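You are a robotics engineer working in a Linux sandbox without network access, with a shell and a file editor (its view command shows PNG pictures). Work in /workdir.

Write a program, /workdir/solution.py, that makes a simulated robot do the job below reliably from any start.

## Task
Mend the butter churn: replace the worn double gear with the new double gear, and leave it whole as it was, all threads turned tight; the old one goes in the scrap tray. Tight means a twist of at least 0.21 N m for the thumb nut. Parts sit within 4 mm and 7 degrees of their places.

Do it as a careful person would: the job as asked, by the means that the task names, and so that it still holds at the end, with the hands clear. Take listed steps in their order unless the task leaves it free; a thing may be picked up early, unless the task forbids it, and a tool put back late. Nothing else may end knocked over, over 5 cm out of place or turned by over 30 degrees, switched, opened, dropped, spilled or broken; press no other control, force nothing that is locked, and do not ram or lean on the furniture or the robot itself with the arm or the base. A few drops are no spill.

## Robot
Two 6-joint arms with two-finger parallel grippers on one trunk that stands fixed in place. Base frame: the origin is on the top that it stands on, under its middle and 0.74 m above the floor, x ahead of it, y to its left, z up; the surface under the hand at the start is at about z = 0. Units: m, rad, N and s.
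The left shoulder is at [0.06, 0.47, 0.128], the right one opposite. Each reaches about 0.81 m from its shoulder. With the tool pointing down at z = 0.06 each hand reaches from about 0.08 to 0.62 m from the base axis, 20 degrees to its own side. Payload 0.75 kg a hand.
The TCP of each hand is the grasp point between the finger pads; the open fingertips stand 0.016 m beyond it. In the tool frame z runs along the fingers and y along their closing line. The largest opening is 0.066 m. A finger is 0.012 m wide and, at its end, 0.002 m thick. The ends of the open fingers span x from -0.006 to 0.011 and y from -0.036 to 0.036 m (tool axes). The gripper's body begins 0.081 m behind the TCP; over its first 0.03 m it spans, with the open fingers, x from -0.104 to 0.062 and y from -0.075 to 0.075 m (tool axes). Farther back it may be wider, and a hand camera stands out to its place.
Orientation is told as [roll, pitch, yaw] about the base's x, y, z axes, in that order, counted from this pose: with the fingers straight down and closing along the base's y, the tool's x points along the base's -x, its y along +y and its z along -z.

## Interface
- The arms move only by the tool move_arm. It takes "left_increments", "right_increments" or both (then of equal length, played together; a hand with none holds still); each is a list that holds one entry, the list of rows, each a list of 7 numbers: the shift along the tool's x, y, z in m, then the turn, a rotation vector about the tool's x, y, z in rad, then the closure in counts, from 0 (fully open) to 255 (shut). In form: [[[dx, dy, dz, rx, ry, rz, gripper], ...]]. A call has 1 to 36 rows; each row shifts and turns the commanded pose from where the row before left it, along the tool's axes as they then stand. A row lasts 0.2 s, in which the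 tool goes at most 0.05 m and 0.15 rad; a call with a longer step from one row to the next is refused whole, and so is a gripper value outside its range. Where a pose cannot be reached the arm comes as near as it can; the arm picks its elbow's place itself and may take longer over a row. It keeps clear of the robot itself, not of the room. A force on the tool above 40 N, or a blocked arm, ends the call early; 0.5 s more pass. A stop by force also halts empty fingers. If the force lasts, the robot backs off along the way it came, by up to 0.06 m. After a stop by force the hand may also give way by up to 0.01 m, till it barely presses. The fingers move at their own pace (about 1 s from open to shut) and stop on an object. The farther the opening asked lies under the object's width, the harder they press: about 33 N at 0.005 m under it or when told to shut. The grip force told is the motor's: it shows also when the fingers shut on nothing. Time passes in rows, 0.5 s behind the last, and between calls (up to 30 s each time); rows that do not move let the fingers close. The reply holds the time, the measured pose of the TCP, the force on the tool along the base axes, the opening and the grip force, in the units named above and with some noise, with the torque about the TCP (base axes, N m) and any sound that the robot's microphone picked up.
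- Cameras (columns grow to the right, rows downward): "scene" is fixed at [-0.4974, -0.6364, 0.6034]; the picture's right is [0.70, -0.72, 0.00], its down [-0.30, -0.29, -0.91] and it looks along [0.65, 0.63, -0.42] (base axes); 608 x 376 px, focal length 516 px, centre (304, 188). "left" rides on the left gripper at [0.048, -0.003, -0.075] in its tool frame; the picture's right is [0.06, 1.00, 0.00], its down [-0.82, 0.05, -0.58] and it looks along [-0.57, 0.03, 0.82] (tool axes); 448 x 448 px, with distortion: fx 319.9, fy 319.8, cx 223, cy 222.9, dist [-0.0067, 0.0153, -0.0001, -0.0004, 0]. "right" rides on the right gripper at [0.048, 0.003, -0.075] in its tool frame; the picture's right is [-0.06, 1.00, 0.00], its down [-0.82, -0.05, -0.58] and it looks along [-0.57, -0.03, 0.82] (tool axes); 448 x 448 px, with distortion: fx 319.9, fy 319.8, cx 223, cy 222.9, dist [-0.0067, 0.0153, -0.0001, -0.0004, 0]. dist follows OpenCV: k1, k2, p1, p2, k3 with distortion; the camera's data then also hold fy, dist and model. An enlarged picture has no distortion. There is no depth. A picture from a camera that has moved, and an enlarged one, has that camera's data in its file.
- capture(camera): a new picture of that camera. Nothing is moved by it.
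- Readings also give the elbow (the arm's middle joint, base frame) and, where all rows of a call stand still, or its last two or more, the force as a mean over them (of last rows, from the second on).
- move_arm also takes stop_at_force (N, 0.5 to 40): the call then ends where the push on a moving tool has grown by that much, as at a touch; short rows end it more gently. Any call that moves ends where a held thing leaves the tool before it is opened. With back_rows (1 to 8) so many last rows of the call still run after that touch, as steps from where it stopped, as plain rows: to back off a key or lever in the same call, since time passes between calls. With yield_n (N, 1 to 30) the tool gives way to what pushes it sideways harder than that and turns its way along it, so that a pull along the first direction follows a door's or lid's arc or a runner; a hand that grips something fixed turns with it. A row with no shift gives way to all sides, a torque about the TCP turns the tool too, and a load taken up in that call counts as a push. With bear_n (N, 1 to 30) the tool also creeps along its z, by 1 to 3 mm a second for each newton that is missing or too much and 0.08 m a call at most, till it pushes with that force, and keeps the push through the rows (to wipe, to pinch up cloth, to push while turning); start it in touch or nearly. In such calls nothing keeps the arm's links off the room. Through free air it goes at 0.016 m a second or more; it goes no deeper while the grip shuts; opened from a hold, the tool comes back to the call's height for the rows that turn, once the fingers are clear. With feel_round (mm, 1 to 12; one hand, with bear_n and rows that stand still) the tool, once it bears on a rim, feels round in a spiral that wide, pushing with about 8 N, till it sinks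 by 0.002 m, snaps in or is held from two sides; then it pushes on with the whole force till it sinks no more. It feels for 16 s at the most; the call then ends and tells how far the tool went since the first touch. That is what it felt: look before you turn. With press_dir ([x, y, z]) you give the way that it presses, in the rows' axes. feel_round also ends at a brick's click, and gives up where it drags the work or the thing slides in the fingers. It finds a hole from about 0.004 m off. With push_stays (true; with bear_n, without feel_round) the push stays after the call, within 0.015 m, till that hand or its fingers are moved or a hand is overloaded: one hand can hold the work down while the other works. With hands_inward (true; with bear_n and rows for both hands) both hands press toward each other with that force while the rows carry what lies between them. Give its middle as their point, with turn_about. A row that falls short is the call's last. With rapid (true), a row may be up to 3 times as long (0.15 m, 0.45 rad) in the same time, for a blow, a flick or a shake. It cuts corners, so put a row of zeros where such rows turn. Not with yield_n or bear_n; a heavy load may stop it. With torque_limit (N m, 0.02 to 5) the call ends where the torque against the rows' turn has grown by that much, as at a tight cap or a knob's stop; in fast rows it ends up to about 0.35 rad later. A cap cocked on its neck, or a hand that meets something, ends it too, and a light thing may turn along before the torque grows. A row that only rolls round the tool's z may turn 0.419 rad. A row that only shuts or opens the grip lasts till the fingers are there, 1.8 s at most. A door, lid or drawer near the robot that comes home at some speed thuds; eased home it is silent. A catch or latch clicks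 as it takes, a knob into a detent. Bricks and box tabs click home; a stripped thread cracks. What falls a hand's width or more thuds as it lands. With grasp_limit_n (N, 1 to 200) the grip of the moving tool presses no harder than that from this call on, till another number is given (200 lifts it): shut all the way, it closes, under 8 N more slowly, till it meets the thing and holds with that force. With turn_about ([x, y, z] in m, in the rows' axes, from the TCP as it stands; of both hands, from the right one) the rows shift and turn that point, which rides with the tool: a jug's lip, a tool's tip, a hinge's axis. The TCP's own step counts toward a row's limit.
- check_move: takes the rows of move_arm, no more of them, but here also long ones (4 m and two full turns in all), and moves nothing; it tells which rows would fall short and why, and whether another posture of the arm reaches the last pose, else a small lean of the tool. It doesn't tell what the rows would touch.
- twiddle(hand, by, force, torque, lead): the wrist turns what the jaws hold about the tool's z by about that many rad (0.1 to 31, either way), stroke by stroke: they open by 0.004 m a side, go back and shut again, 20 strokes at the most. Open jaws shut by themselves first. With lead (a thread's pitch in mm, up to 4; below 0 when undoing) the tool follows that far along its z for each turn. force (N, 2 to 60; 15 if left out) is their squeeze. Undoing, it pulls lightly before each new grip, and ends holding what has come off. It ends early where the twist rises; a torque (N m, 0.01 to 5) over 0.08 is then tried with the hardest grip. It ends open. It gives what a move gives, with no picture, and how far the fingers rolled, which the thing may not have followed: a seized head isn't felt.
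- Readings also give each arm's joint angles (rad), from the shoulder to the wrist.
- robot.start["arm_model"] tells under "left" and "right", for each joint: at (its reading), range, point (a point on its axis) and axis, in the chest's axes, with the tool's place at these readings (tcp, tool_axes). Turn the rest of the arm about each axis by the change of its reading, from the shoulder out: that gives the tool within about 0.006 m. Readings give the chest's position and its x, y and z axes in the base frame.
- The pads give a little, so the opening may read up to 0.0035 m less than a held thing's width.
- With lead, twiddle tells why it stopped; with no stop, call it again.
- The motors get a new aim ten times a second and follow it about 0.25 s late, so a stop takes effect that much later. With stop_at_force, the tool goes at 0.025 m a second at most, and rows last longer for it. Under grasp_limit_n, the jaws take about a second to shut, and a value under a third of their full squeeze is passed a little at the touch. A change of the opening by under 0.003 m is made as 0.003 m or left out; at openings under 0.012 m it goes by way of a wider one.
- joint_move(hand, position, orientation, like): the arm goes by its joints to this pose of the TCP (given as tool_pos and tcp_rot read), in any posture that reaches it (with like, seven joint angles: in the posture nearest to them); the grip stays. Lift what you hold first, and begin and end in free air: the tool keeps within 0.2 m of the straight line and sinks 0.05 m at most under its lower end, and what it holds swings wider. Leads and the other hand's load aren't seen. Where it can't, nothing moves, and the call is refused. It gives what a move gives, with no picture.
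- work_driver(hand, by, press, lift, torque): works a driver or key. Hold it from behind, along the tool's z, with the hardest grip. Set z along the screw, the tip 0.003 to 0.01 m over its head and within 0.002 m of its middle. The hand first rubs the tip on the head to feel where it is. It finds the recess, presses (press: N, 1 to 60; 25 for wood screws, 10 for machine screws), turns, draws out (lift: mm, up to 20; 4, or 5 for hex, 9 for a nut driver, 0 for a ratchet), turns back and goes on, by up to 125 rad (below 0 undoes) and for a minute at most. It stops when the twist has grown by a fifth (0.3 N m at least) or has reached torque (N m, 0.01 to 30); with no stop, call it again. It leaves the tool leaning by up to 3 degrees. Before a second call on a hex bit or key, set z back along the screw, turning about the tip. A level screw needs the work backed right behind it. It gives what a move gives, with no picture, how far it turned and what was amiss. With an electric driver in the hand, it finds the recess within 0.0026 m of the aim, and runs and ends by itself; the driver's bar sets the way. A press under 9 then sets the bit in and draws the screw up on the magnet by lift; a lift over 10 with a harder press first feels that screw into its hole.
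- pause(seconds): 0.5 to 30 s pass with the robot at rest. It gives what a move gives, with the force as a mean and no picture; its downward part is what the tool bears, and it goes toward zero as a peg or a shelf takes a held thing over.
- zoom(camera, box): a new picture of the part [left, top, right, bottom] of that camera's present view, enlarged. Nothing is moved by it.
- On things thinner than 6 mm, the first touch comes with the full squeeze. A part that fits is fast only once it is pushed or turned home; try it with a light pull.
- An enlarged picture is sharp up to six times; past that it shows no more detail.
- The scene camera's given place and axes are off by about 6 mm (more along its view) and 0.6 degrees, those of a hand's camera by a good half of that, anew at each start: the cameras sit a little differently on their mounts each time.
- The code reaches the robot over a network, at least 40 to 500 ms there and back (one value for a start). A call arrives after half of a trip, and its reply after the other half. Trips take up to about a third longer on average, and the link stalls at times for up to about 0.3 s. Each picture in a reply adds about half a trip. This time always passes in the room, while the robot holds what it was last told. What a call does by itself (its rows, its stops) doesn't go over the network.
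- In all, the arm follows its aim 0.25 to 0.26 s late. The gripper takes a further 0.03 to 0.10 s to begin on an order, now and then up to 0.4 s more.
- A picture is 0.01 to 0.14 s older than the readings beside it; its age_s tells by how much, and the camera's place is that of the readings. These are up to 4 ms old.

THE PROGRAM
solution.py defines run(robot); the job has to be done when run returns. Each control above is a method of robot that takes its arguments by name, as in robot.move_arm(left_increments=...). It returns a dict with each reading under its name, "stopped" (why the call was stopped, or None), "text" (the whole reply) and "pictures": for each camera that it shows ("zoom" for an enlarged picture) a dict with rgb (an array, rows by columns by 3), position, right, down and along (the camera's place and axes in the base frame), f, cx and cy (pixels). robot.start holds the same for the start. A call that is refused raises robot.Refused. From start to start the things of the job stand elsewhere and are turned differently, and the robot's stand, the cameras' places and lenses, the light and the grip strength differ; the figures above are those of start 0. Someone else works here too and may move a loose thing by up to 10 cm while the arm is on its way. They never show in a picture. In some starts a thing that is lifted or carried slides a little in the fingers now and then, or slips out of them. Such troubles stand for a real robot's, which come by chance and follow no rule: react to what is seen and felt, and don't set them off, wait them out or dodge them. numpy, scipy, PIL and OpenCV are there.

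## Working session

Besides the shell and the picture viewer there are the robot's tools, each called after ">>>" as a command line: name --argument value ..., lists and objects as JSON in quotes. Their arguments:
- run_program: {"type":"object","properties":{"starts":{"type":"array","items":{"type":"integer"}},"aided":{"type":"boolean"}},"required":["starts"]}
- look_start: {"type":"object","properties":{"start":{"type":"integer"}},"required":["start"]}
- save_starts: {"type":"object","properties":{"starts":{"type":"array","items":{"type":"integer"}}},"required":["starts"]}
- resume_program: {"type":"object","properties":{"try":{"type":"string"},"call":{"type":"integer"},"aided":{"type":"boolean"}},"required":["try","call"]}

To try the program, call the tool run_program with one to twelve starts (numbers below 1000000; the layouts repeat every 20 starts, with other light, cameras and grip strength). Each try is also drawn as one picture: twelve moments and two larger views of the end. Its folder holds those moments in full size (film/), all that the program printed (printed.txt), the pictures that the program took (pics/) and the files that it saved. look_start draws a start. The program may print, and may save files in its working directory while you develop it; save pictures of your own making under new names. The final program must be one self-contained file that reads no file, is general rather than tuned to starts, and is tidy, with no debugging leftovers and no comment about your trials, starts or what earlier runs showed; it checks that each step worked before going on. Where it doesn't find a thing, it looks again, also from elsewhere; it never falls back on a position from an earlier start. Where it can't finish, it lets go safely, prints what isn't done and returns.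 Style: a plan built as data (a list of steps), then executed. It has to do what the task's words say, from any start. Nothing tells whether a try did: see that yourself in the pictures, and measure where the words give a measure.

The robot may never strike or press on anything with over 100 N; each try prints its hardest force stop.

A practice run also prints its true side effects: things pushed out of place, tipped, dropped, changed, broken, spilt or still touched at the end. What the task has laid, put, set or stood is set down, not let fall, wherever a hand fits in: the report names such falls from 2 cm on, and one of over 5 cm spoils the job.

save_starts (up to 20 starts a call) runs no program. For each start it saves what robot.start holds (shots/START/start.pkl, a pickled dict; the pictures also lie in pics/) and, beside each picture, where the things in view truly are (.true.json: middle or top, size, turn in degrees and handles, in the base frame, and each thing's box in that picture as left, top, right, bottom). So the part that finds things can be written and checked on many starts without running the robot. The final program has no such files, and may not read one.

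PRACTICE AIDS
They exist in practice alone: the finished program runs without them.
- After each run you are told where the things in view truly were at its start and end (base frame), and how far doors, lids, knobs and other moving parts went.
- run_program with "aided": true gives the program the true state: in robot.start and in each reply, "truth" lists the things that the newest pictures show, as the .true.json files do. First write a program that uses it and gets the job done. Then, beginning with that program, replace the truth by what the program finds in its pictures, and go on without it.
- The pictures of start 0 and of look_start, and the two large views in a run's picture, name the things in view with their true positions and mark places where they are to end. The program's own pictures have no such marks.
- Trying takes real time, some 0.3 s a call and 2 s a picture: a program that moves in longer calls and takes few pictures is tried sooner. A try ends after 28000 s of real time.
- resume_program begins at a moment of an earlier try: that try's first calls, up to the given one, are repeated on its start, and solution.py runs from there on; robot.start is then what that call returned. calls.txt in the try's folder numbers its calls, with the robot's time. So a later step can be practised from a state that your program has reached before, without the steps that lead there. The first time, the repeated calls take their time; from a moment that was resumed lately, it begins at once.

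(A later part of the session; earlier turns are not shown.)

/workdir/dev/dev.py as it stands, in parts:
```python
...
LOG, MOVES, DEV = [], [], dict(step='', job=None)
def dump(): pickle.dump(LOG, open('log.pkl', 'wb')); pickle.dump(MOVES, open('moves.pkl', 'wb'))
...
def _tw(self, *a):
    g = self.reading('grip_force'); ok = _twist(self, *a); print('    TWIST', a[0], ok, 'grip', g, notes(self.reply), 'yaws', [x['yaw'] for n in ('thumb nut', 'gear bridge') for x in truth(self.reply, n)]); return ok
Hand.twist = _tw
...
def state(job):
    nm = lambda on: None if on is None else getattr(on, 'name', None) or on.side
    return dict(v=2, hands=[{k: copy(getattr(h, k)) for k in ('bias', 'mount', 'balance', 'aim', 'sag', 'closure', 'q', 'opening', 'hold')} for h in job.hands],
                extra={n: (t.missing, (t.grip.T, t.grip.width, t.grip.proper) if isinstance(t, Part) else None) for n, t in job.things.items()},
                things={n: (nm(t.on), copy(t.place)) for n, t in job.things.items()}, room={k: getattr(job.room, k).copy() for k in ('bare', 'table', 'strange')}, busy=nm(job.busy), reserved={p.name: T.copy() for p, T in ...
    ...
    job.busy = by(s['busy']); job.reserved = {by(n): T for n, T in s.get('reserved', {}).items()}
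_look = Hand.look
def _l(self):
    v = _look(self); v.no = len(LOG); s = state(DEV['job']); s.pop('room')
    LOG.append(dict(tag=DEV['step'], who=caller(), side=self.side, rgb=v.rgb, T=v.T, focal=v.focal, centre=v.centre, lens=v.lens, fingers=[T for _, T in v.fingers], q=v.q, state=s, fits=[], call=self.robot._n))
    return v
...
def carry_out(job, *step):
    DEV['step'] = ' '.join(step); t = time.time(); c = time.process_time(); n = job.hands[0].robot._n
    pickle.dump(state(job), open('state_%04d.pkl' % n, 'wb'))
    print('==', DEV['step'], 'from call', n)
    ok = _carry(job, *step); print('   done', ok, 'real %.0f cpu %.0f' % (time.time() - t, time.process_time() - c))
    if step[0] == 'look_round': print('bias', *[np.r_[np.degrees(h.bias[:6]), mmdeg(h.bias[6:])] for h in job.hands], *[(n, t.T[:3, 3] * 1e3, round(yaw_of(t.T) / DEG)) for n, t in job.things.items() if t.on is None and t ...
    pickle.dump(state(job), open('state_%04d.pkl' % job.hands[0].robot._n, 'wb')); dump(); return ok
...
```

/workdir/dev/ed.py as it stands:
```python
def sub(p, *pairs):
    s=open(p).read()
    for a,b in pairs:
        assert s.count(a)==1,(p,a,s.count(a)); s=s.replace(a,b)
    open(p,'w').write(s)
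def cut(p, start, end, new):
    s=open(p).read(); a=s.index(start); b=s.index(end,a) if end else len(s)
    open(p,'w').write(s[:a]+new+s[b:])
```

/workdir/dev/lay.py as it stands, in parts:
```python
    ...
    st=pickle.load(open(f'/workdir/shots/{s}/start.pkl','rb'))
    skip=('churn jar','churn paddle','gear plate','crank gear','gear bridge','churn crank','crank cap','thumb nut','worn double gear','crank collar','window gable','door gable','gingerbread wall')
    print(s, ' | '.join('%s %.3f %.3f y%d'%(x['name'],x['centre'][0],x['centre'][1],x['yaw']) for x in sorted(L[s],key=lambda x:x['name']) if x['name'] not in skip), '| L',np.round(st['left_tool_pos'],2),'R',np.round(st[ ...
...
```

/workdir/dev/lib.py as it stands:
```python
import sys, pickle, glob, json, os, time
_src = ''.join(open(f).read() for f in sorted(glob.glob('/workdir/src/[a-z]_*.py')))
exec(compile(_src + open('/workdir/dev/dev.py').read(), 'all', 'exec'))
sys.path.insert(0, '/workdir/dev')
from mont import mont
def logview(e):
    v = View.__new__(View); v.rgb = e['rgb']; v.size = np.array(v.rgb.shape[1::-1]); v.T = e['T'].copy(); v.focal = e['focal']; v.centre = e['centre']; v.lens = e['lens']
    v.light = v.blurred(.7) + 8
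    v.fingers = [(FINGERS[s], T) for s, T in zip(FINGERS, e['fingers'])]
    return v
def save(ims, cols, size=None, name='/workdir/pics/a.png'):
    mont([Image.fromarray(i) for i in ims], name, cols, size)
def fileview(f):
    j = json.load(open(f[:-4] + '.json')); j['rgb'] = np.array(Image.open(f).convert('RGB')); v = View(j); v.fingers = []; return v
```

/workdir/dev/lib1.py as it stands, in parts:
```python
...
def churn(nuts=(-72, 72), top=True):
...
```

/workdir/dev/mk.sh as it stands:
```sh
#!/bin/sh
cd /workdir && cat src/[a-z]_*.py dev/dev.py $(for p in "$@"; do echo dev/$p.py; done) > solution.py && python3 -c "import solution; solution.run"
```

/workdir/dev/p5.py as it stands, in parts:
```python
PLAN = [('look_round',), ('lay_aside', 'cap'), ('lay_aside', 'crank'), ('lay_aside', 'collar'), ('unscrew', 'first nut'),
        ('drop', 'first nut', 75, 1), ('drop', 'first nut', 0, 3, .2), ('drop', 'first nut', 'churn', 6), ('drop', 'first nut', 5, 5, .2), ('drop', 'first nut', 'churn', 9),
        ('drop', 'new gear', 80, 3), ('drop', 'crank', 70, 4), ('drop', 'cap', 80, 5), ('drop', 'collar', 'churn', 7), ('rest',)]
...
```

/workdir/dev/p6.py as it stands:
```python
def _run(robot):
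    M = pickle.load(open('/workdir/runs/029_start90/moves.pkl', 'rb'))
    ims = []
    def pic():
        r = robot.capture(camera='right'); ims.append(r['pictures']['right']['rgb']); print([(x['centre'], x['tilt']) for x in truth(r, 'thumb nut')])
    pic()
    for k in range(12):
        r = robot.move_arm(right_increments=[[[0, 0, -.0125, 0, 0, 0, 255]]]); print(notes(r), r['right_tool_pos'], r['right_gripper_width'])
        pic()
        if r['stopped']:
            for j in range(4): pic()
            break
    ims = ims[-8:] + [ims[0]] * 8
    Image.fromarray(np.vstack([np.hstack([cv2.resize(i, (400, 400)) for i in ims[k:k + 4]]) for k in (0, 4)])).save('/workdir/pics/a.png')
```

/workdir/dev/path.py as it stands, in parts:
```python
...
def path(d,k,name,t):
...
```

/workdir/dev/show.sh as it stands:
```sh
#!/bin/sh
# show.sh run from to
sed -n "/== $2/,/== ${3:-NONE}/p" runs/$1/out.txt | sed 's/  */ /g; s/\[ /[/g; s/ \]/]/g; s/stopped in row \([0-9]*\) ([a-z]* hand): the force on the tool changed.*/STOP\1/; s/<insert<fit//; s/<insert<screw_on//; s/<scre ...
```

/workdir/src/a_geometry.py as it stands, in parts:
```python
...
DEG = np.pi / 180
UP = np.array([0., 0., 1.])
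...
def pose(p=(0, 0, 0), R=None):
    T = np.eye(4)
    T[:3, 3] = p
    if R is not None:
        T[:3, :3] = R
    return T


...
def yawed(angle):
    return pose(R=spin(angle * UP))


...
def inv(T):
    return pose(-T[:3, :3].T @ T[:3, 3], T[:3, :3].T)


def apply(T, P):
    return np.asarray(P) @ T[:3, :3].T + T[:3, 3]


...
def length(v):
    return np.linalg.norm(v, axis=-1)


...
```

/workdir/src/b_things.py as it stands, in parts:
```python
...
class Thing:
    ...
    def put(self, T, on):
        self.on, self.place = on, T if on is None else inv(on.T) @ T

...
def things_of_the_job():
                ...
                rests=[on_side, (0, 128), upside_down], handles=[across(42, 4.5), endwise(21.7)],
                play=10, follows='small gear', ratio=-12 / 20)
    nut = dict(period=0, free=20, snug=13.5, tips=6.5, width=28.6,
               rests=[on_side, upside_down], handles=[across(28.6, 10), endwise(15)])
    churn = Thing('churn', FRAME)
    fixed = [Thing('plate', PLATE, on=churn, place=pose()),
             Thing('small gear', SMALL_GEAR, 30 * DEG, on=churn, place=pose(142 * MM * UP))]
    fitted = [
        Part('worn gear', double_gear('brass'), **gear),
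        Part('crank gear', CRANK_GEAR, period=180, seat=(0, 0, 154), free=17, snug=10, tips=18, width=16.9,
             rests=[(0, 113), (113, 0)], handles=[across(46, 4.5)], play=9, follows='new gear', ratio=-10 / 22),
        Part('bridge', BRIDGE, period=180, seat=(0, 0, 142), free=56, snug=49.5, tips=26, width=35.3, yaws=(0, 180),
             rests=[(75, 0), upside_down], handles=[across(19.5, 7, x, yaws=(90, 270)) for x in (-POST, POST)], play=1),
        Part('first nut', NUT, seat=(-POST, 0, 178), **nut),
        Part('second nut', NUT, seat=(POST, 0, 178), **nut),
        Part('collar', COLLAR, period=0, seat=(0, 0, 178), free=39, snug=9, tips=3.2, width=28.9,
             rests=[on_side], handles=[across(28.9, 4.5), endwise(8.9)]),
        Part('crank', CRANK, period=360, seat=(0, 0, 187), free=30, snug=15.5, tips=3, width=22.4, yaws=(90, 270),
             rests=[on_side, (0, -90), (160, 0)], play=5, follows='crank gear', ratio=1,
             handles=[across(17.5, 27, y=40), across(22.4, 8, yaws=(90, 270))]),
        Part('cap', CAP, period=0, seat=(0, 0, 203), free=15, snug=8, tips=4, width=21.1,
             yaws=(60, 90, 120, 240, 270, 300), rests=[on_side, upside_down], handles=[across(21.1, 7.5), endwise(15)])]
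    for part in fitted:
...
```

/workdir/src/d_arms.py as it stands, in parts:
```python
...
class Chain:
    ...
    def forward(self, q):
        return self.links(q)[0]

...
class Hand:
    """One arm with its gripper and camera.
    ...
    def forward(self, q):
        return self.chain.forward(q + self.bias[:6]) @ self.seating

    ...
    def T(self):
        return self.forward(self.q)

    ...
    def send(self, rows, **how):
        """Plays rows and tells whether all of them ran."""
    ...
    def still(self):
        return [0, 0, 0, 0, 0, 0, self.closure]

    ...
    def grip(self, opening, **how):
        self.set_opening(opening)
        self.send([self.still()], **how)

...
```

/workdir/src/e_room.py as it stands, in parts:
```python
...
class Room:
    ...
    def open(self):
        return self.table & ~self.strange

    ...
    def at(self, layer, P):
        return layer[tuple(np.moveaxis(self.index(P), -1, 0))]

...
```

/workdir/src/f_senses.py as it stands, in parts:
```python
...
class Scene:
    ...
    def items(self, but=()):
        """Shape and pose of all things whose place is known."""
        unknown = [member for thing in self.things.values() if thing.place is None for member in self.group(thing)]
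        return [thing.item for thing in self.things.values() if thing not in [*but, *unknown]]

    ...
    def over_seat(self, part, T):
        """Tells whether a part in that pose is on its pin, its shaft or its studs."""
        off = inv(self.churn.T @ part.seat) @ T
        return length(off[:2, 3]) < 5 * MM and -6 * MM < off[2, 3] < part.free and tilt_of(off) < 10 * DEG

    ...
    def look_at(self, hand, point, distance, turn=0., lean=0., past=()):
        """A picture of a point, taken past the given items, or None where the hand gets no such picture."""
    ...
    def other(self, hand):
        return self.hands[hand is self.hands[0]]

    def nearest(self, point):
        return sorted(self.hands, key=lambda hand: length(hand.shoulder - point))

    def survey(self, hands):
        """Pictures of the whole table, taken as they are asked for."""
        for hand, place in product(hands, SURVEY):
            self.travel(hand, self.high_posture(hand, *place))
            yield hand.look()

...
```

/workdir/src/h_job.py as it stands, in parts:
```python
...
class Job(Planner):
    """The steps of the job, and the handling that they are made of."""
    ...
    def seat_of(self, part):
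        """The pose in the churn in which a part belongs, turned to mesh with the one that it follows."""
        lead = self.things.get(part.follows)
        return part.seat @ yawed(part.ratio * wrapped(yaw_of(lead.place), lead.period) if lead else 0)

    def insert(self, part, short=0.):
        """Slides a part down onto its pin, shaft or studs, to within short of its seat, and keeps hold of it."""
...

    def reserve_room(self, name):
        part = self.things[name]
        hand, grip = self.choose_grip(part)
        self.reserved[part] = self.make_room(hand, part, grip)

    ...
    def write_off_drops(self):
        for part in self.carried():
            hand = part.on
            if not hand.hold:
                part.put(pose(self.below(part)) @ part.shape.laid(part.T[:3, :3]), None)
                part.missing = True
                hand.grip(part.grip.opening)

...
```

```bash
cd /workdir; for r in 032_start93 032_start96; do echo "#### $r"; grep -v "^ \|^bias" runs/$r/out.txt | uniq -c | sed 's/  */ /g' | cut -c1-130 | sed -n '8,200p'; done
```

```text
#### 032_start93
 1 FOUND collar after 1 pictures at [208. -76. 6.] tilt 1 None view 34
 1 == unscrew first nut from call 103
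 1 == drop first nut 75 1 from call 174
 1 DROP first nut 75 from [151. -48. 113.]
 1 drop first nut 75 1: dropped
 1 FOUND first nut after 1 pictures at [157. -42. 8.] tilt 1 None view 47
 1 == drop first nut 0 3 0.2 from call 190
 1 DROP first nut 0 from [148. -50. 181.]
 1 drop first nut 0 3 0.2: dropped
 1 FOUND first nut after 3 pictures at [121. -36. 8.] tilt 179 None view 51
 1 FOUND first nut after 4 pictures at [ 30. -249. 3.] tilt 1 None view 57
 3 drop first nut 0 3 0.2: the first nut does not stand free
 1 drop first nut 0 3 0.2: the part slipped out of the right hand
 1 FOUND first nut after 1 pictures at [132. -63. 8.] tilt 2 None view 92
 1 == drop first nut churn 6 from call 389
 1 DROP first nut churn from [ 117. -186. 252.]
 1 drop first nut churn 6: dropped
 1 FOUND first nut after 6 pictures at [ -12. -187. 7.] tilt 180 None view 99
 1 FOUND first nut after 3 pictures at [ 41. -192. 3.] tilt 180 None view 104
 7 drop first nut churn 6: the first nut is out of reach
 1 == drop first nut 5 5 0.2 from call 437
 8 drop first nut 5 5 0.2: the first nut is out of reach
 1 == drop first nut churn 9 from call 437
 8 drop first nut churn 9: the first nut is out of reach
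 1 == drop new gear 80 3 from call 437
 1 DROP new gear 80 from [158. 288. 138.]
 1 drop new gear 80 3: dropped
 1 FOUND new gear after 3 pictures at [ -8. 308. 9.] tilt 0 None view 108
 1 == drop crank 70 4 from call 458
 1 DROP crank 70 from [ -45. -300. 117.]
 1 drop crank 70 4: dropped
 1 FOUND crank after 1 pictures at [ -12. -288. 14.] tilt 86 None view 110
 1 drop crank 70 4: the part slipped out of the right hand
 1 FOUND crank after 1 pictures at [ -36. -289. 20.] tilt 0 None view 112
 1 == drop cap 80 5 from call 485
 1 DROP cap 80 from [149. -62. 107.]
 1 drop cap 80 5: dropped
 1 FOUND cap after 1 pictures at [121. -61. 12.] tilt 86 None view 114
 7 drop cap 80 5: there is no room on the table for the cap
 1 == drop collar churn 7 from call 512
 1 drop collar churn 7: the left hand does not reach
 1 == rest from call 525
#### 032_start96
 1 FOUND crank after 45 pictures at [ 34. -221. 145.] tilt 92 None view 110
 1 FOUND crank after 2 pictures at [ 38. -215. 157.] tilt 90 None view 113
 1 FOUND crank after 49 pictures at [ 66. -255. 155.] tilt 1 None view 163
 1 FOUND crank after 32 pictures at [ 59. -285. 53.] tilt 0 None view 196
 1 lay_aside crank: the fingers do not get round the crank
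 1 FOUND crank after 9 pictures at [ 531. -189. 15.] tilt 90 None view 206
 6 lay_aside crank: the crank is out of reach
 1 == lay_aside collar from call 528
 1 == unscrew first nut from call 542
 1 == drop first nut 75 1 from call 617
 1 DROP first nut 75 from [120. -38. 109.]
 1 drop first nut 75 1: dropped
 1 FOUND first nut after 12 pictures at [ 519. -283. 0.] tilt 1 None view 233
 7 drop first nut 75 1: the first nut is out of reach
 1 == drop first nut 0 3 0.2 from call 659
 8 drop first nut 0 3 0.2: the first nut is out of reach
 1 == drop first nut churn 6 from call 659
 8 drop first nut churn 6: the first nut is out of reach
 1 == drop first nut 5 5 0.2 from call 659
 8 drop first nut 5 5 0.2: the first nut is out of reach
 1 == drop first nut churn 9 from call 659
 8 drop first nut churn 9: the first nut is out of reach
 1 == drop new gear 80 3 from call 659
 1 DROP new gear 80 from [105. 278. 133.]
 1 drop new gear 80 3: dropped
 1 FOUND new gear after 4 pictures at [-56. 289. 10.] tilt 0 None view 238
 1 == drop crank 70 4 from call 682
 8 drop crank 70 4: the crank is out of reach
 1 == drop cap 80 5 from call 682
 1 DROP cap 80 from [ 213. -338. 108.]
 1 drop cap 80 5: dropped
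 1 FOUND cap after 1 pictures at [ 214. -338. 5.] tilt 1 None view 240
 1 == drop collar churn 7 from call 698
 1 DROP collar churn from [ 18. -218. 260.]
 1 drop collar churn 7: dropped
 1 FOUND collar after 6 pictures at [ 3. -183. 25.] tilt 1 None view 247
 7 drop collar churn 7: the collar is out of reach
 1 == rest from call 721
```

```bash
cd /workdir && W=175 sh dev/show.sh 032_start96 'lay_aside cap' 'lay_aside collar' | grep -v "travel<look_at\|travel<survey\|travel<rest" | head -48; grep -A7 "^bias" runs/032_start96/out.txt | cut -c1-200
```

```text
== lay_aside cap from call 47
 r #49 t120 travel<reach_for<take p [59.74 -240.08 248.68] r0.74 miss [-3.89 -1.75 -0.31 0.25 -1.14 0.54] F [0.5 1.5 1.9] Mz -0.04 w35.1 
 see[22] churn True 0.83/1046 change [-0.58 -0.06 -0.22 -0.04 0.13 -0.1] tilt 0.1 z -0.2
 see[22] cap True 0.80/132 change [0.24 0.24 -0.59 0.17 -0.18 0.03] place [-0.16 0.3 -0.59 0.22 0.11 0.03]
 r #51 t121 go<reach_for<take p [64.84 -238.96 240.72] r0.72 miss [1.46 -0.75 0.52 0.4 -0.34 0.2] F [-0.5 0.8 0.8] Mz -0.02 w35.1 
 r #52 t123 go<reach_for<take p [63.89 -236.85 224.21] r0.72 miss [0.49 1.32 2.01 -0.26 -0.13 0.23] F [1. 0.9 0.6] Mz -0.01 w35.1 
 r #53 t124 go<settle<reach_for p [62.68 -238.23 222.29] r0.73 miss [-0.72 -0.06 0.1 0.07 0.06 -0.39] F [0.1 2.3 1.] Mz 0.02 w35.1 
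 r #54 t125 grip<lift<take p [62.75 -238.11 222.01] r0.72 miss F [0.5 1.7 1.7] Mz 0.02 w20.6 
 r #55 t127 go<lift<take p [63.31 -239.3 236.63] r0.72 miss [0.49 -1.11 -0.38 -0.24 -0.09 0.13] F [0.3 -0.4 -0.7] Mz 0.03 w20.6 
 r #57 t137 travel<bring<park p [212.85 -341.74 62.55] r2.06 miss [2.41 0.92 2.75 0.68 -0.36 -0.54] F [0.1 0.3 1.8] Mz 0.04 w20.6 
 see[23] cap True 0.73/146 0.74/149 change [-0.06 0.11 0.65 0.05 0.03 0.04] tilt 0.8 z 43.4
 r #59 t139 go<touch_down<park p [210.53 -342.7 34.98] r2.05 miss [0.04 0.07 0.82 0.44 0.08 -0.01] F [-0.3 -0.2 2.] Mz 0.01 w20.6 
 r #60 t142 go<touch_down<park p [209.7 -342.86 19.1] r2.07 miss [-0.78 -0.09 11.93 -0.18 0.02 0.37] F [0.3 -0.8 4.1] Mz -0.01 w20.6 STOP10
 r #61 t143 grip<let_go<park p [208.67 -343.71 19.03] r2.06 miss F [-0.5 0. 0.5] Mz -0.01 w35.7 
 r #62 t144 go<let_go<park p [206.51 -344.71 44.22] r2.06 miss [-2.11 -1.08 -1.71 -0.21 0.43 0.26] F [0.2 -0.6 -2.] Mz 0.02 w35.7 
 see[24] cap True 0.93/157 change [-0.08 0.02 -0.74 0.17 -0.15 -0.02] tilt 0.1 z -0.8
 done True real 58
== lay_aside crank from call 63
 r #65 t154 travel<reach_for<take p [62.57 -237.48 260.55] r1.25 miss [-1.58 2.21 0.59 -0.21 -0.01 -0.01] F [1.5 1.9 1.6] Mz 0.01 w35.7 
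 see[25] churn True 0.87/1122 change [0.19 0.23 0.17 0.07 -0.04 0.01] tilt 0.1 z -0.1
 see[25] crank True 0.91/316 change [-0.04 -0.03 0.09 -0.11 -0.06 0.02] place [0.02 -0.04 0.09 0.03 -0.12 0.02]
 r #67 t156 go<reach_for<take p [64.57 -239.53 252.15] r1.24 miss [0.43 -0.03 -0.09 -0.08 0.08 -0.07] F [-0.2 1.2 2.6] Mz -0.02 w35.7 
 r #68 t159 go<reach_for<take p [64.98 -241.6 206.68] r1.24 miss [0.86 -2.04 0.64 0.26 -0.24 -0.13] F [-0.1 0.3 -0.1] Mz 0.00 w35.7 
 r #69 t160 go<settle<reach_for p [63.1 -239.55 205.18] r1.23 miss [-1.02 0.01 -0.84 -0.16 0.36 0.39] F [-0.4 -1.3 -1.5] Mz 0.03 w35.7 
 r #70 t161 go<settle<reach_for p [65. -239.49 206.91] r1.24 miss [0.88 0.08 0.87 0.1 -0.11 -0.24] F [-0.4 0.4 -0.8] Mz -0.01 w35.7 
 r #71 t162 go<settle<reach_for p [64.41 -239.88 205.21] r1.24 miss [0.29 -0.32 -0.83 0.04 -0.13 -0.14] F [0.4 0.9 0.8] Mz 0.02 w35.7 
 r #72 t163 grip<lift<take p [64.21 -240.08 204.91] r1.24 miss F [1.9 0.4 2.2] Mz 0.01 w22.6 
 r #73 t165 go<lift<take p [63.69 -240.65 234.56] r1.24 miss [-0.47 -0.59 -0.36 -0.37 0. -0.09] F [0.1 -0.6 -3.3] Mz -0.07 w22.6 
 LOST #74 [95.53 -247.39 257.69] 0.0 ['stopped in row 5 (right hand): the held thing left the tool; the commanded pose is now the measured one']
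lay_aside crank: the part slipped out of the right hand
 r #75 t168 grip<write_off_drops<take_stock p [96.01 -247.49 257.69] r1.23 miss [-163.39 221.49 199.82 -0.5 0.63 69.33] F [-0.4 0. -0.7] Mz -0.02 w36.0 
 see[26] churn True 0.66/696 0.49/702 change [-0.26 -0.43 0.21 -0.01 0.02 0.2] tilt 0.1 z 0.2
 recognise[26] crank [61.18 -240.45 192.95] 0.46/125 0.43/70 0.39/102 0.43/117 [42.82 -239.53 199.83] yaw 83.1 tilt 87.6
 see[27] churn True 0.65/616 0.53/611 change [-0.25 0.01 0.3 -0.08 -0.1 -0.04] tilt 0.1 z 0.5
 recognise[27] crank [96.7 -247.16 142.] 0.31/84 0.48/32 0.29/70 0.38/82 [88.87 -234. 167.09] yaw -2.8 tilt 159.5
 see[29] churn True 0.87/144 change [0.08 -3.52 4.01 2.42 -1.45 -0.02] tilt 2.8 z 4.6
 recognise[29] crank [141.52 -113.22 0.] 0.06/11 0.12/34 0.07/14 0.07/14 [0. 0. 0.] yaw 0.0 tilt 0.0
 see[32] churn True 1.00/156 change [3.41 1.02 -0.1 -2.63 2.33 -0.13] tilt 0.9 z 4.4
 recognise[32] crank [207.89 -242.62 0.] 0.17/24 0.12/18 0.08/11 0.16/24 [256.78 -238.56 1.46] yaw 25.9 tilt 1.9
 see[33] churn False 0.00/0 0.00/0 change [0. 0. 0. 0. 0. 0.] tilt 0.9 z 4.4
 recognise[33] crank [473.8 -453. 0.] 0.16/24 0.28/32 0.33/45 0.17/29 [469.22 -387.35 8.8] yaw 110.8 tilt 91.1
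 see[35] churn False 0.00/0 0.00/0 change [0. 0. 0. 0. 0. 0.] tilt 0.9 z 4.4
 recognise[35] crank [537.09 -356.87 -0.] 0.54/80 0.40/44 0.55/76 0.49/79 [529.27 -346.19 3.24] yaw 91.5 tilt 92.2
 recognise[35] crank [550.83 -334.85 0.] 0.52/79 0.39/43 0.38/43 0.51/83 [516.94 -348.92 -10.95] yaw -96.7 tilt 1.4
 recognise[37] crank [559.29 193.69 -0.] 0.05/15 0.09/24 0.15/37 0.09/23 [590.88 188.65 12.53] yaw -86.4 tilt 89.0
 see[38] churn False 0.00/0 0.00/0 change [0. 0. 0. 0. 0. 0.] tilt 0.9 z 4.4
 recognise[38] crank [436.61 113.27 0.] 0.03/10 0.03/9 0.03/10 0.01/3 [0. 0. 0.] yaw 0.0 tilt 0.0
 see[40] churn False 0.00/0 0.00/0 change [0. 0. 0. 0. 0. 0.] tilt 0.9 z 4.4
```

```bash
cd /workdir && python3 dev/v.py runs/032_start96 4 448 26 27 110 111 112 113 114 163 164 196 197 206; grep "FOUND\|recognise\[\(110\|113\|163\|196\|206\|233\)\]\|slipped\|come away\|get round" runs/032_start96/out.txt | sed 's/  */ /g' | cut -c1-170 | head -24
```

```text
FOUND scrap tray after 1 pictures at [123. 109. 11.] tilt 0 None view 20
FOUND new gear after 1 pictures at [223. 147. 13.] tilt 0 None view 21
lay_aside crank: the part slipped out of the right hand
FOUND crank after 39 pictures at [ 90. -283. 157.] tilt 90 None view 64
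 recognise[110] crank [ 26.44 -221.69 142.12] 0.35/66 0.68/45 0.34/36 0.38/51 [ 54.1 -212.39 145.39] yaw -167.9 tilt 92.4
FOUND crank after 45 pictures at [ 34. -221. 145.] tilt 92 None view 110
 recognise[113] crank [ 34.3 -220.77 142. ] 0.36/90 0.70/21 0.63/55 0.85/11 [ 57.66 -207.14 157.13] yaw -169.4 tilt 90.4
FOUND crank after 2 pictures at [ 38. -215. 157.] tilt 90 None view 113
 recognise[163] crank [ 42.71 -275.4 141.46] 0.70/48 0.41/83 0.83/10 0.36/80 [ 70.02 -254.3 133.62] yaw 100.1 tilt 1.2
FOUND crank after 49 pictures at [ 66. -255. 155.] tilt 1 None view 163
 recognise[196] crank [ 86.84 -317.61 25.99] 0.79/22 0.39/24 0.45/25 0.41/34 [ 63.21 -284.85 32.14] yaw 87.0 tilt 0.3
FOUND crank after 32 pictures at [ 59. -285. 53.] tilt 0 None view 196
lay_aside crank: the fingers do not get round the crank
 recognise[206] crank [ 492.2 -228.06 0. ] 0.59/42 0.52/66 0.76/26 0.53/54 [ 523.62 -168.68 15.03] yaw 120.4 tilt 90.3
FOUND crank after 9 pictures at [ 531. -189. 15.] tilt 90 None view 206
 recognise[233] first nut [ 518.1 -283.67 0. ] 0.86/44 0.63/39 0.56/43 [ 518.83 -282.9 -7.45] yaw 0.0 tilt 0.8
FOUND first nut after 12 pictures at [ 519. -283. 0.] tilt 1 None view 233
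FOUND new gear after 4 pictures at [-56. 289. 10.] tilt 0 None view 238
FOUND cap after 1 pictures at [ 214. -338. 5.] tilt 1 None view 240
FOUND collar after 6 pictures at [ 3. -183. 25.] tilt 1 None view 247
```

View /workdir/pics/a.png

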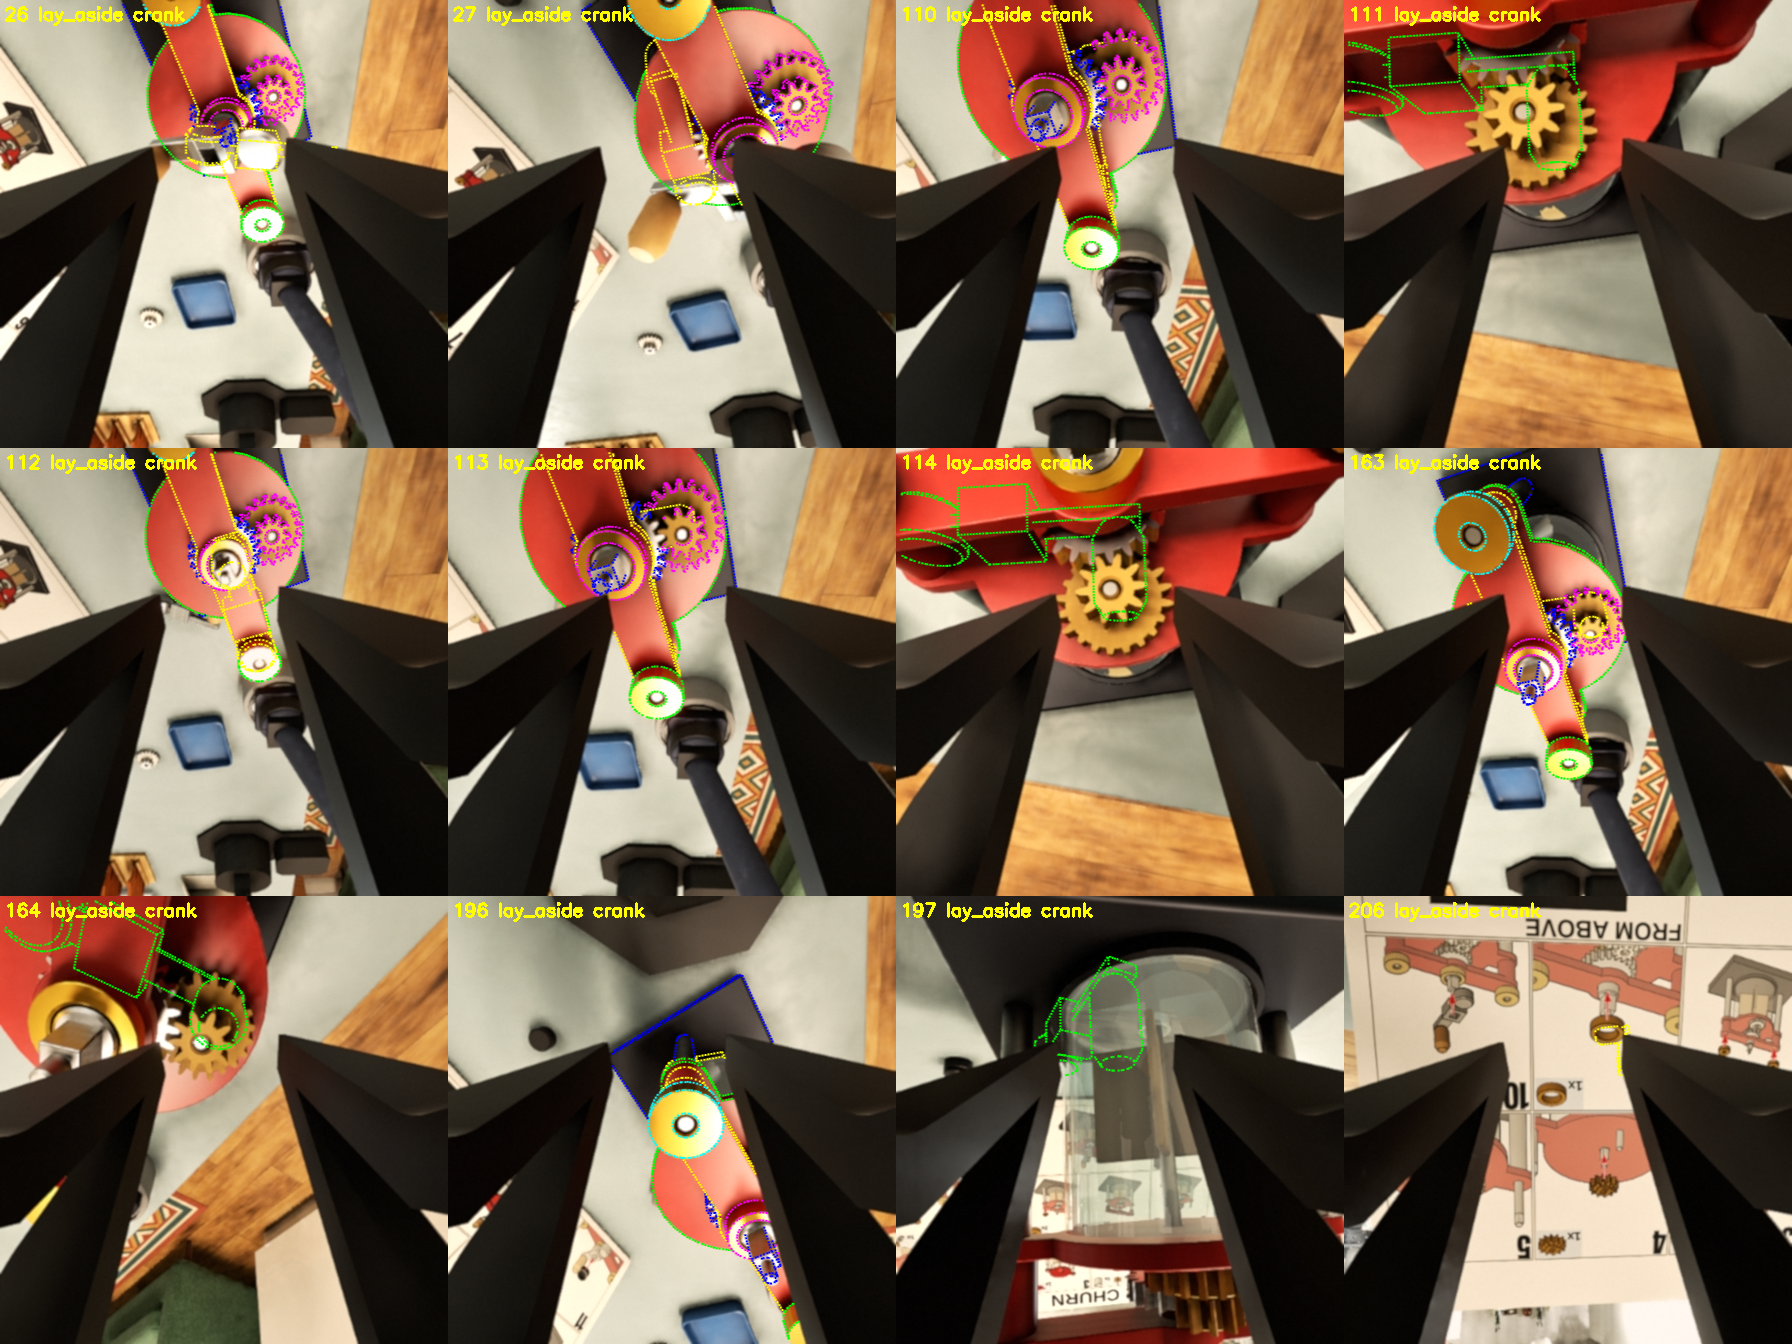

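```bash
cd /workdir && W=160 sh dev/show.sh 032_start93 'drop first nut 0 3' 'drop first nut churn' | grep -v "travel<look_at\|travel<survey\|travel<rest\|go<settle" | sed 's/miss \[[^]]*\] //; s/Mz [-0-9.]* //' | sed -n '8,50p'; python3 dev/v.py runs/032_start93 5 380 49 50 51 52 54 57 58 99 100 101 102 104 110 111 114
```

```text
 r #197 t399 travel<bring<drop p [149.44 -50.32 222.68] r-0.00 F [1.1 5. 0.5] w29.0 
 r #198 t401 travel<drop p [150.03 -50.72 196.57] r-0.38 F [-0.8 -0.8 -0.9] w29.0 
 r #199 t403 grip<drop p [149.83 -50.92 196.17] r-0.38 miss F [0.4 0.7 0.8] w32.9 heard: thud
 r #200 t405 drop p [149.82 -51.01 195.99] r-0.38 miss F [-0.1 -0.1 0.] w32.9 
DROP first nut 0 from [148. -50. 181.]
drop first nut 0 3 0.2: dropped
 r #201 t406 grip<write_off_drops<take_stock p [150.04 -50.21 195.07] r-0.38 miss F [0.7 1.3 0.9] w43.0 
 recognise[49] first nut [128.51 -40.69 0.] 0.47/84 0.45/63 0.44/148 [117.44 -29.95 7.89] yaw -62.5 tilt 89.6
 recognise[49] first nut [148.2 -50.5 0.] 0.08/24 0.15/25 0.07/33 [129.8 -37.54 13.51] yaw 1.3 tilt 90.1
 see[51] churn False 0.00/0 0.00/0 change [0. 0. 0. 0. 0. 0.] tilt 0.1 z 0.6
 recognise[51] first nut [121.82 -37.06 0.] 0.71/101 0.44/58 0.90/185 [121.32 -36.13 15.63] yaw -171.7 tilt 179.2
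FOUND first nut after 3 pictures at [121. -36. 8.] tilt 179 None view 51
 r #208 t428 travel<reach_for<take p [142.44 -23.85 45.01] r-2.47 F [0.1 0.7 1.5] w43.0 
 see[52] first nut True 0.91/168 change [-1.16 0.99 2.23 0.85 -0.34 -0.16] tilt 179.6 z 17.9
 r #210 t430 go<reach_for<take p [135.93 -27.03 32.22] r-2.48 F [2.6 4.7 -1.3] w43.0 
 r #211 t431 go<reach_for<take p [124.58 -32.5 23.47] r-2.49 F [0.6 4.9 -1.] w43.0 
 r #212 t432 grip<lift<take p [124.47 -32.5 23.36] r-2.49 miss F [2.8 4.3 -0.8] w29.0 
 r #213 t434 go<lift<take p [140.53 -21.69 53.14] r-2.46 F [-2.2 -4.7 -0.7] w29.0 
 r #215 t446 travel<bring<park p [51.23 -257.74 63.17] r-0.45 F [-0.5 0.2 0.8] w28.7 
 see[53] first nut True 0.91/188 change [0.06 -0.19 0.27 -0.42 -0.28 0.25] tilt 99.6 z 57.5
 r #217 t448 go<touch_down<park p [50.55 -253.98 36.76] r-0.42 F [-0.8 -0.5 0.4] w28.7 
 r #218 t451 go<touch_down<park p [50.58 -253.27 23.44] r-0.40 F [1. -0.6 0.5] w28.7 STOP10
 r #219 t452 grip<let_go<park p [50.67 -253.37 23.43] r-0.40 miss F [0.1 0.4 -0.1] w42.7 
 r #220 t453 go<let_go<park p [35.33 -245.83 44.59] r-0.42 F [0.3 -0.9 -1.9] w42.7 
 recognise[54] first nut [60.82 -259.35 0.] 0.00/73 0.28/38 0.07/56 [32.42 -261.11 2.65] yaw 106.1 tilt 88.4
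 see[57] churn True 0.84/132 change [-3.06 2.38 -5.54 1.38 -2.96 0.55] tilt 3.4 z -4.7
 recognise[57] first nut [32.88 -252.09 0.] 0.78/91 0.37/41 0.43/80 [29.75 -249.03 -4.08] yaw -0.2 tilt 0.7
FOUND first nut after 4 pictures at [30. -249. 3.] tilt 1 None view 57
 r #229 t484 travel<reach_for<take p [13.93 -258.8 41.57] r-1.26 F [0.3 1.3 0.6] w42.7 
 see[58] first nut True 1.00/124 change [1.69 -1.18 1.76 -0.65 -0.11 -0.35] tilt 0.0 z -2.3
 r #231 t485 go<reach_for<take p [20.5 -255.71 37.61] r-1.28 F [-0.6 -0.2 2.] w42.7 
 r #232 t486 go<reach_for<take p [25.27 -253.69 20.18] r-1.23 F [0. -0.3 1.8] w42.7 
 r #233 t488 grip<lift<take p [25.62 -253.91 19.78] r-1.24 miss F [-0.7 -1.2 6.3] w29.0 
 r #234 t490 go<lift<take p [18.4 -259.63 43.69] r-1.28 F [0.7 0.2 -2.8] w29.0 
 r #236 t501 travel<bring<park p [143.28 -72.13 59.5] r0.01 F [0.1 0.4 0.] w29.0 
 see[59] first nut True 0.94/151 change [0.04 0.17 0.54 0.05 0.35 0.21] tilt 0.3 z 37.9
 r #238 t503 go<touch_down<park p [140.56 -72.57 37.84] r0.01 F [0.3 0.5 0.1] w29.0 
 r #239 t506 go<touch_down<park p [141.59 -74.05 22.76] r0.01 F [-0.3 3.1 3.1] w29.0 STOP11
 r #240 t507 grip<let_go<park p [141.46 -75.54 23.3] r0.01 miss F [-0.2 -0.5 -0.2] w43.0 
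 r #241 t508 go<let_go<park p [141.97 -68.01 47.8] r0.01 F [0.1 -0.7 -0.8] w43.0 
 see[60] first nut True 0.99/117 change [0.01 -0.22 0.19 0.08 0.02 -0.26] tilt 0.1 z 1.4
 r #243 t514 travel<reach_for<take p [143.1 -64.85 50.84] r0.00 F [-0.1 0.8 0.] w43.0 
 see[61] first nut True 0.98/115 change [-0.07 -0.27 -0.52 -0. 0.03 -0.03] tilt 0.1 z 0.9
```

View /workdir/pics/a.png

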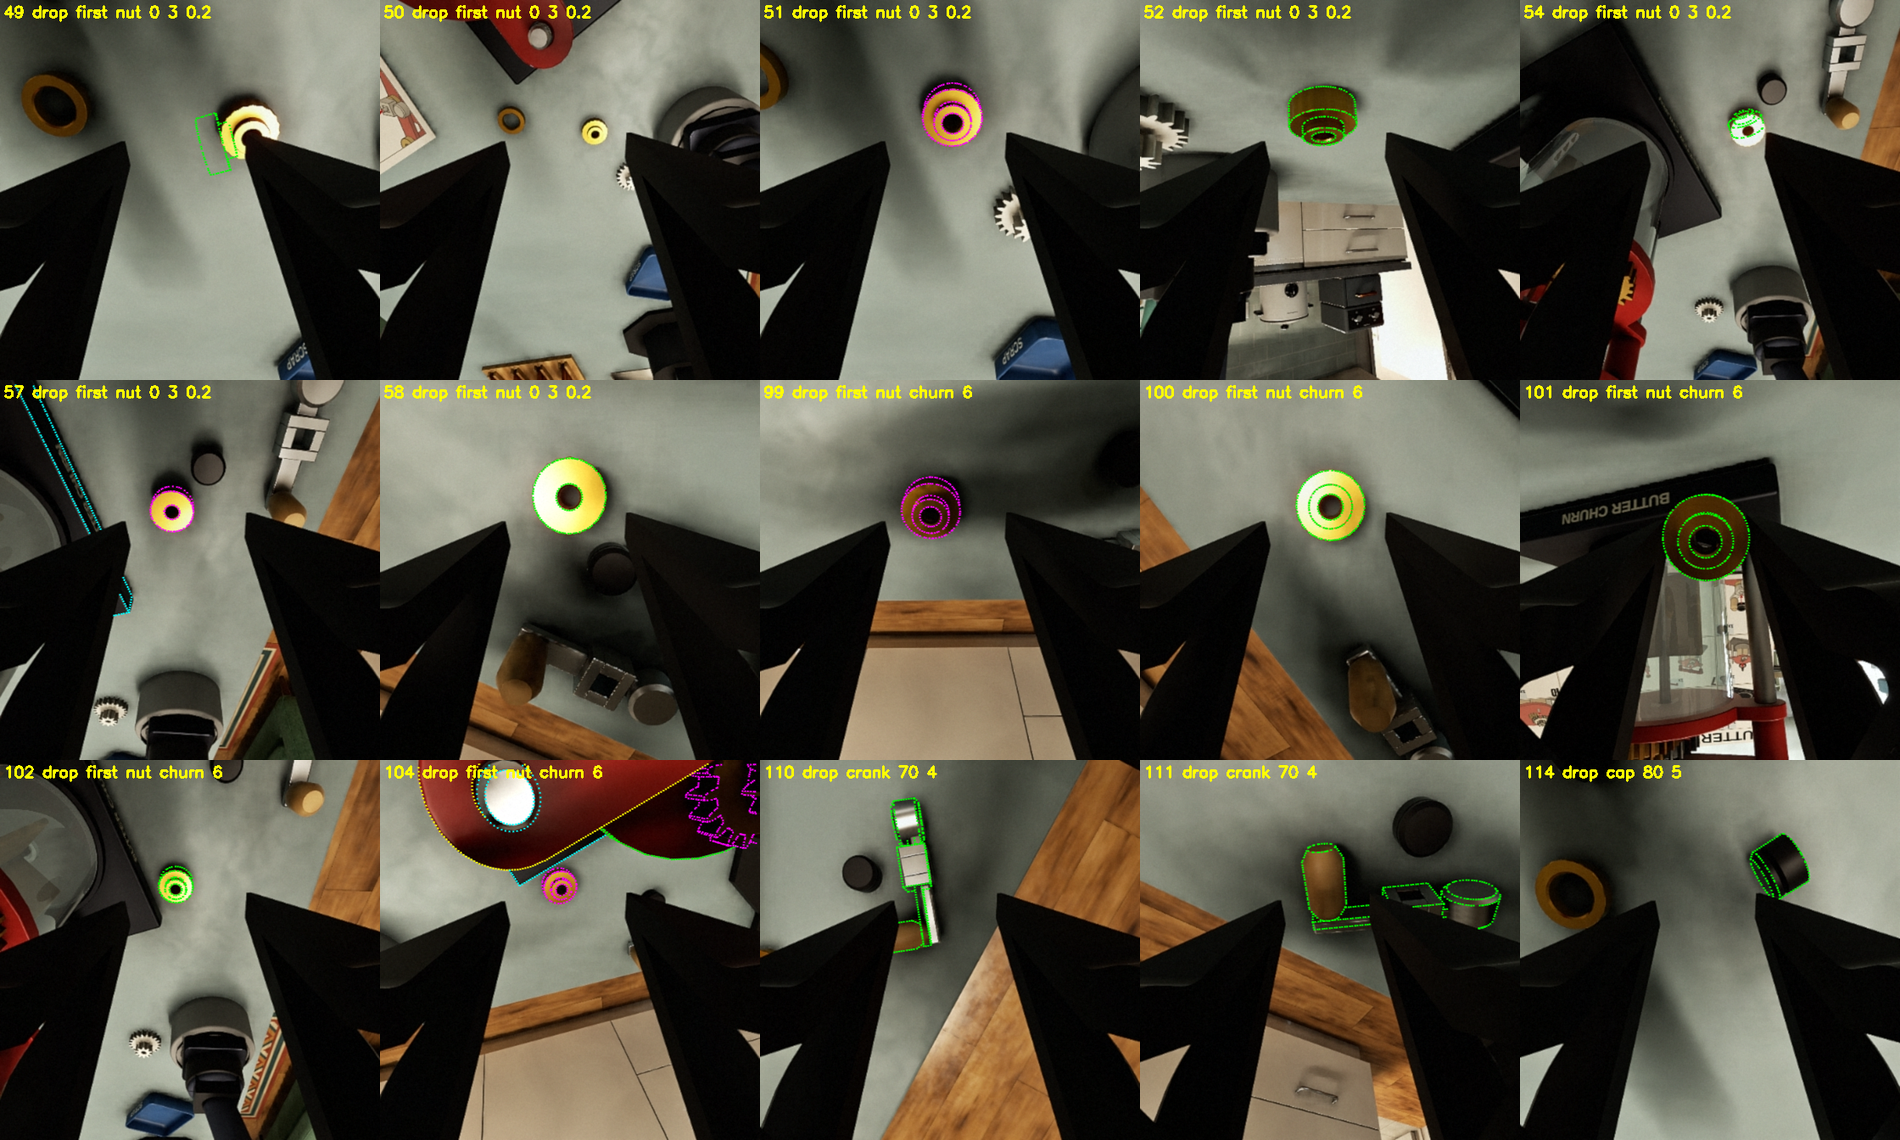

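```bash
cd /workdir && nproc && free -g | head -2 && python3 - <<'E'
import sys; sys.path.insert(0,'dev')
from ed import sub
sub('dev/dev.py',
("_look = Hand.look\n","""_call = Hand.call
def _c(self, control, **a):
    r = _call(self, control, **a)
    if control == 'capture': DEV['truth'] = r.get('truth', [])
    return r
Hand.call = _c
_look = Hand.look
"""),
("fits=[], call=self.robot._n))","fits=[], call=self.robot._n, truth=DEV.get('truth')))"))
E
cat > dev/gather.py <<'E'

# ---- gather pictures of parts that have fallen early in their carry
TRUE = {'cap': 'crank cap', 'crank': 'churn crank', 'collar': 'crank collar', 'first nut': 'thumb nut', 'second nut': 'thumb nut', 'bridge': 'gear bridge', 'crank gear': 'crank gear', 'worn gear': 'worn double gear', 'new gear': 'new double gear'}
class Dropped(Exception): pass
_follow2 = Hand.follow
def _f2(self, path, *a, **k):
    arm = DEV.get('arm')
    if arm and self.hold and not k:
        origin, dist = arm; qs = [self.q]
        for q in path: qs += list(np.linspace(qs[-1], q, 5)[1:])
        n = next((i for i, q in enumerate(qs) if length(self.forward(q)[:3, 3] - origin) > dist), None)
        if n is not None:
            DEV['arm'] = None
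            _follow2(self, (path[:(n - 1) // 4] + [qs[n]]) if n else [self.q]); self.grip(self.opening + .004); self.send([self.still()] * 8); raise Dropped
    return _follow2(self, path, *a, **k)
Hand.follow = _f2
_lift = Job.lift
def _li(self, hand, part, height):
    if DEV.get('want') is part: DEV['want'] = None; DEV['arm'] = (hand.T[:3, 3].copy(), DEV['rng'].uniform(.035, .10))
    _lift(self, hand, part, height)
Job.lift = _li
def true_of(job, part):
    ts = [x for x in DEV['truth'] if x['name'] == TRUE[part.name]]
    if 'nut' in part.name:
        o = job.things['second nut' if part.name == 'first nut' else 'first nut']
        ts = [x for x in ts if length(np.array(x['centre']) - o.middle) > .02]
    return ts[0] if ts else None
def fall(job, action, name):
    part = job.things[name]; DEV['want'] = part; DEV['step'] = 'carry ' + name
    try: getattr(job, action)(name); print('no drop', name); return
    except Dropped: pass
    except Failed as e:
        print('FAILED', name, e)
        if 'slipped' not in str(e): raise
    DEV['arm'] = None; hand = part.on; at = apply(inv(job.churn.T), part.middle) * 1e3
    job.write_off_drops(); DEV['step'] = 'fallen ' + name; n0 = len(LOG)
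    pickle.dump(state(job), open('state_%04d.pkl' % hand.robot._n, 'wb')); call = hand.robot._n
    seen = []
    top = apply(job.churn.T, .12 * UP)
    for h, d, turn, lean in [(hand, .25, 0, 0), (hand, .3, 100, .08), (hand, .3, -100, .08), (job.other(hand), .3, 0, .1)]:
        if job.look_at(h, top, d, turn * DEG, lean): seen.append(true_of(job, part))
    if not any(seen):
        for v in job.survey(job.hands[::-1]):
            seen.append(true_of(job, part))
            if seen[-1]: break
    t = next(filter(None, seen), None)
    if t is None or t['centre'][2] < -.1: print('DROP', name, 'at', at.round(), 'GONE', t); part.put(pose([-.3, 0, -.7]), None); part.missing = False; return
    c = np.array(t['centre']); part.put(pose(c) @ yawed(t['yaw'] * DEG) @ pose(-part.shape.middle), None); part.missing = False
    for turn in (0, 80, -80):
        for h in job.nearest(c):
            if job.look_at(h, c, .11 + .7 * length(np.ptp(part.shape.corners[:, :2], axis=0)), turn * DEG, past=job.items(but=[part])): break
    print('DROP', name, 'at', at.round(), 'lies', (apply(inv(job.churn.T), c) * 1e3).round(), 'world', c, 'tilt', t['tilt'], 'views %d:%d' % (n0, len(LOG)), 'state', call)
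    if job.over_seat(part, part.T) and t['tilt'] < 10:
        print('   back in its seat'); part.put(job.churn.T @ job.seat_of(part), job.churn); return 'again'
def _run(robot):
    job = Job(robot); DEV['rng'] = np.random.default_rng(int(abs(robot.start['right_tool_pos'][0]) * 1e4))
    carry_out(job, 'look_round'); carry_out(job, 'reserve_room', 'bridge')
    for step in PLAN[2:10]:
        try:
            if fall(job, *step): carry_out(job, *step)
        except Failed: break
        finally: dump()
E
sh dev/mk.sh gather
```

```text
2
               total        used        free      shared  buff/cache   available
Mem:               3           0           3           0           0           3
```

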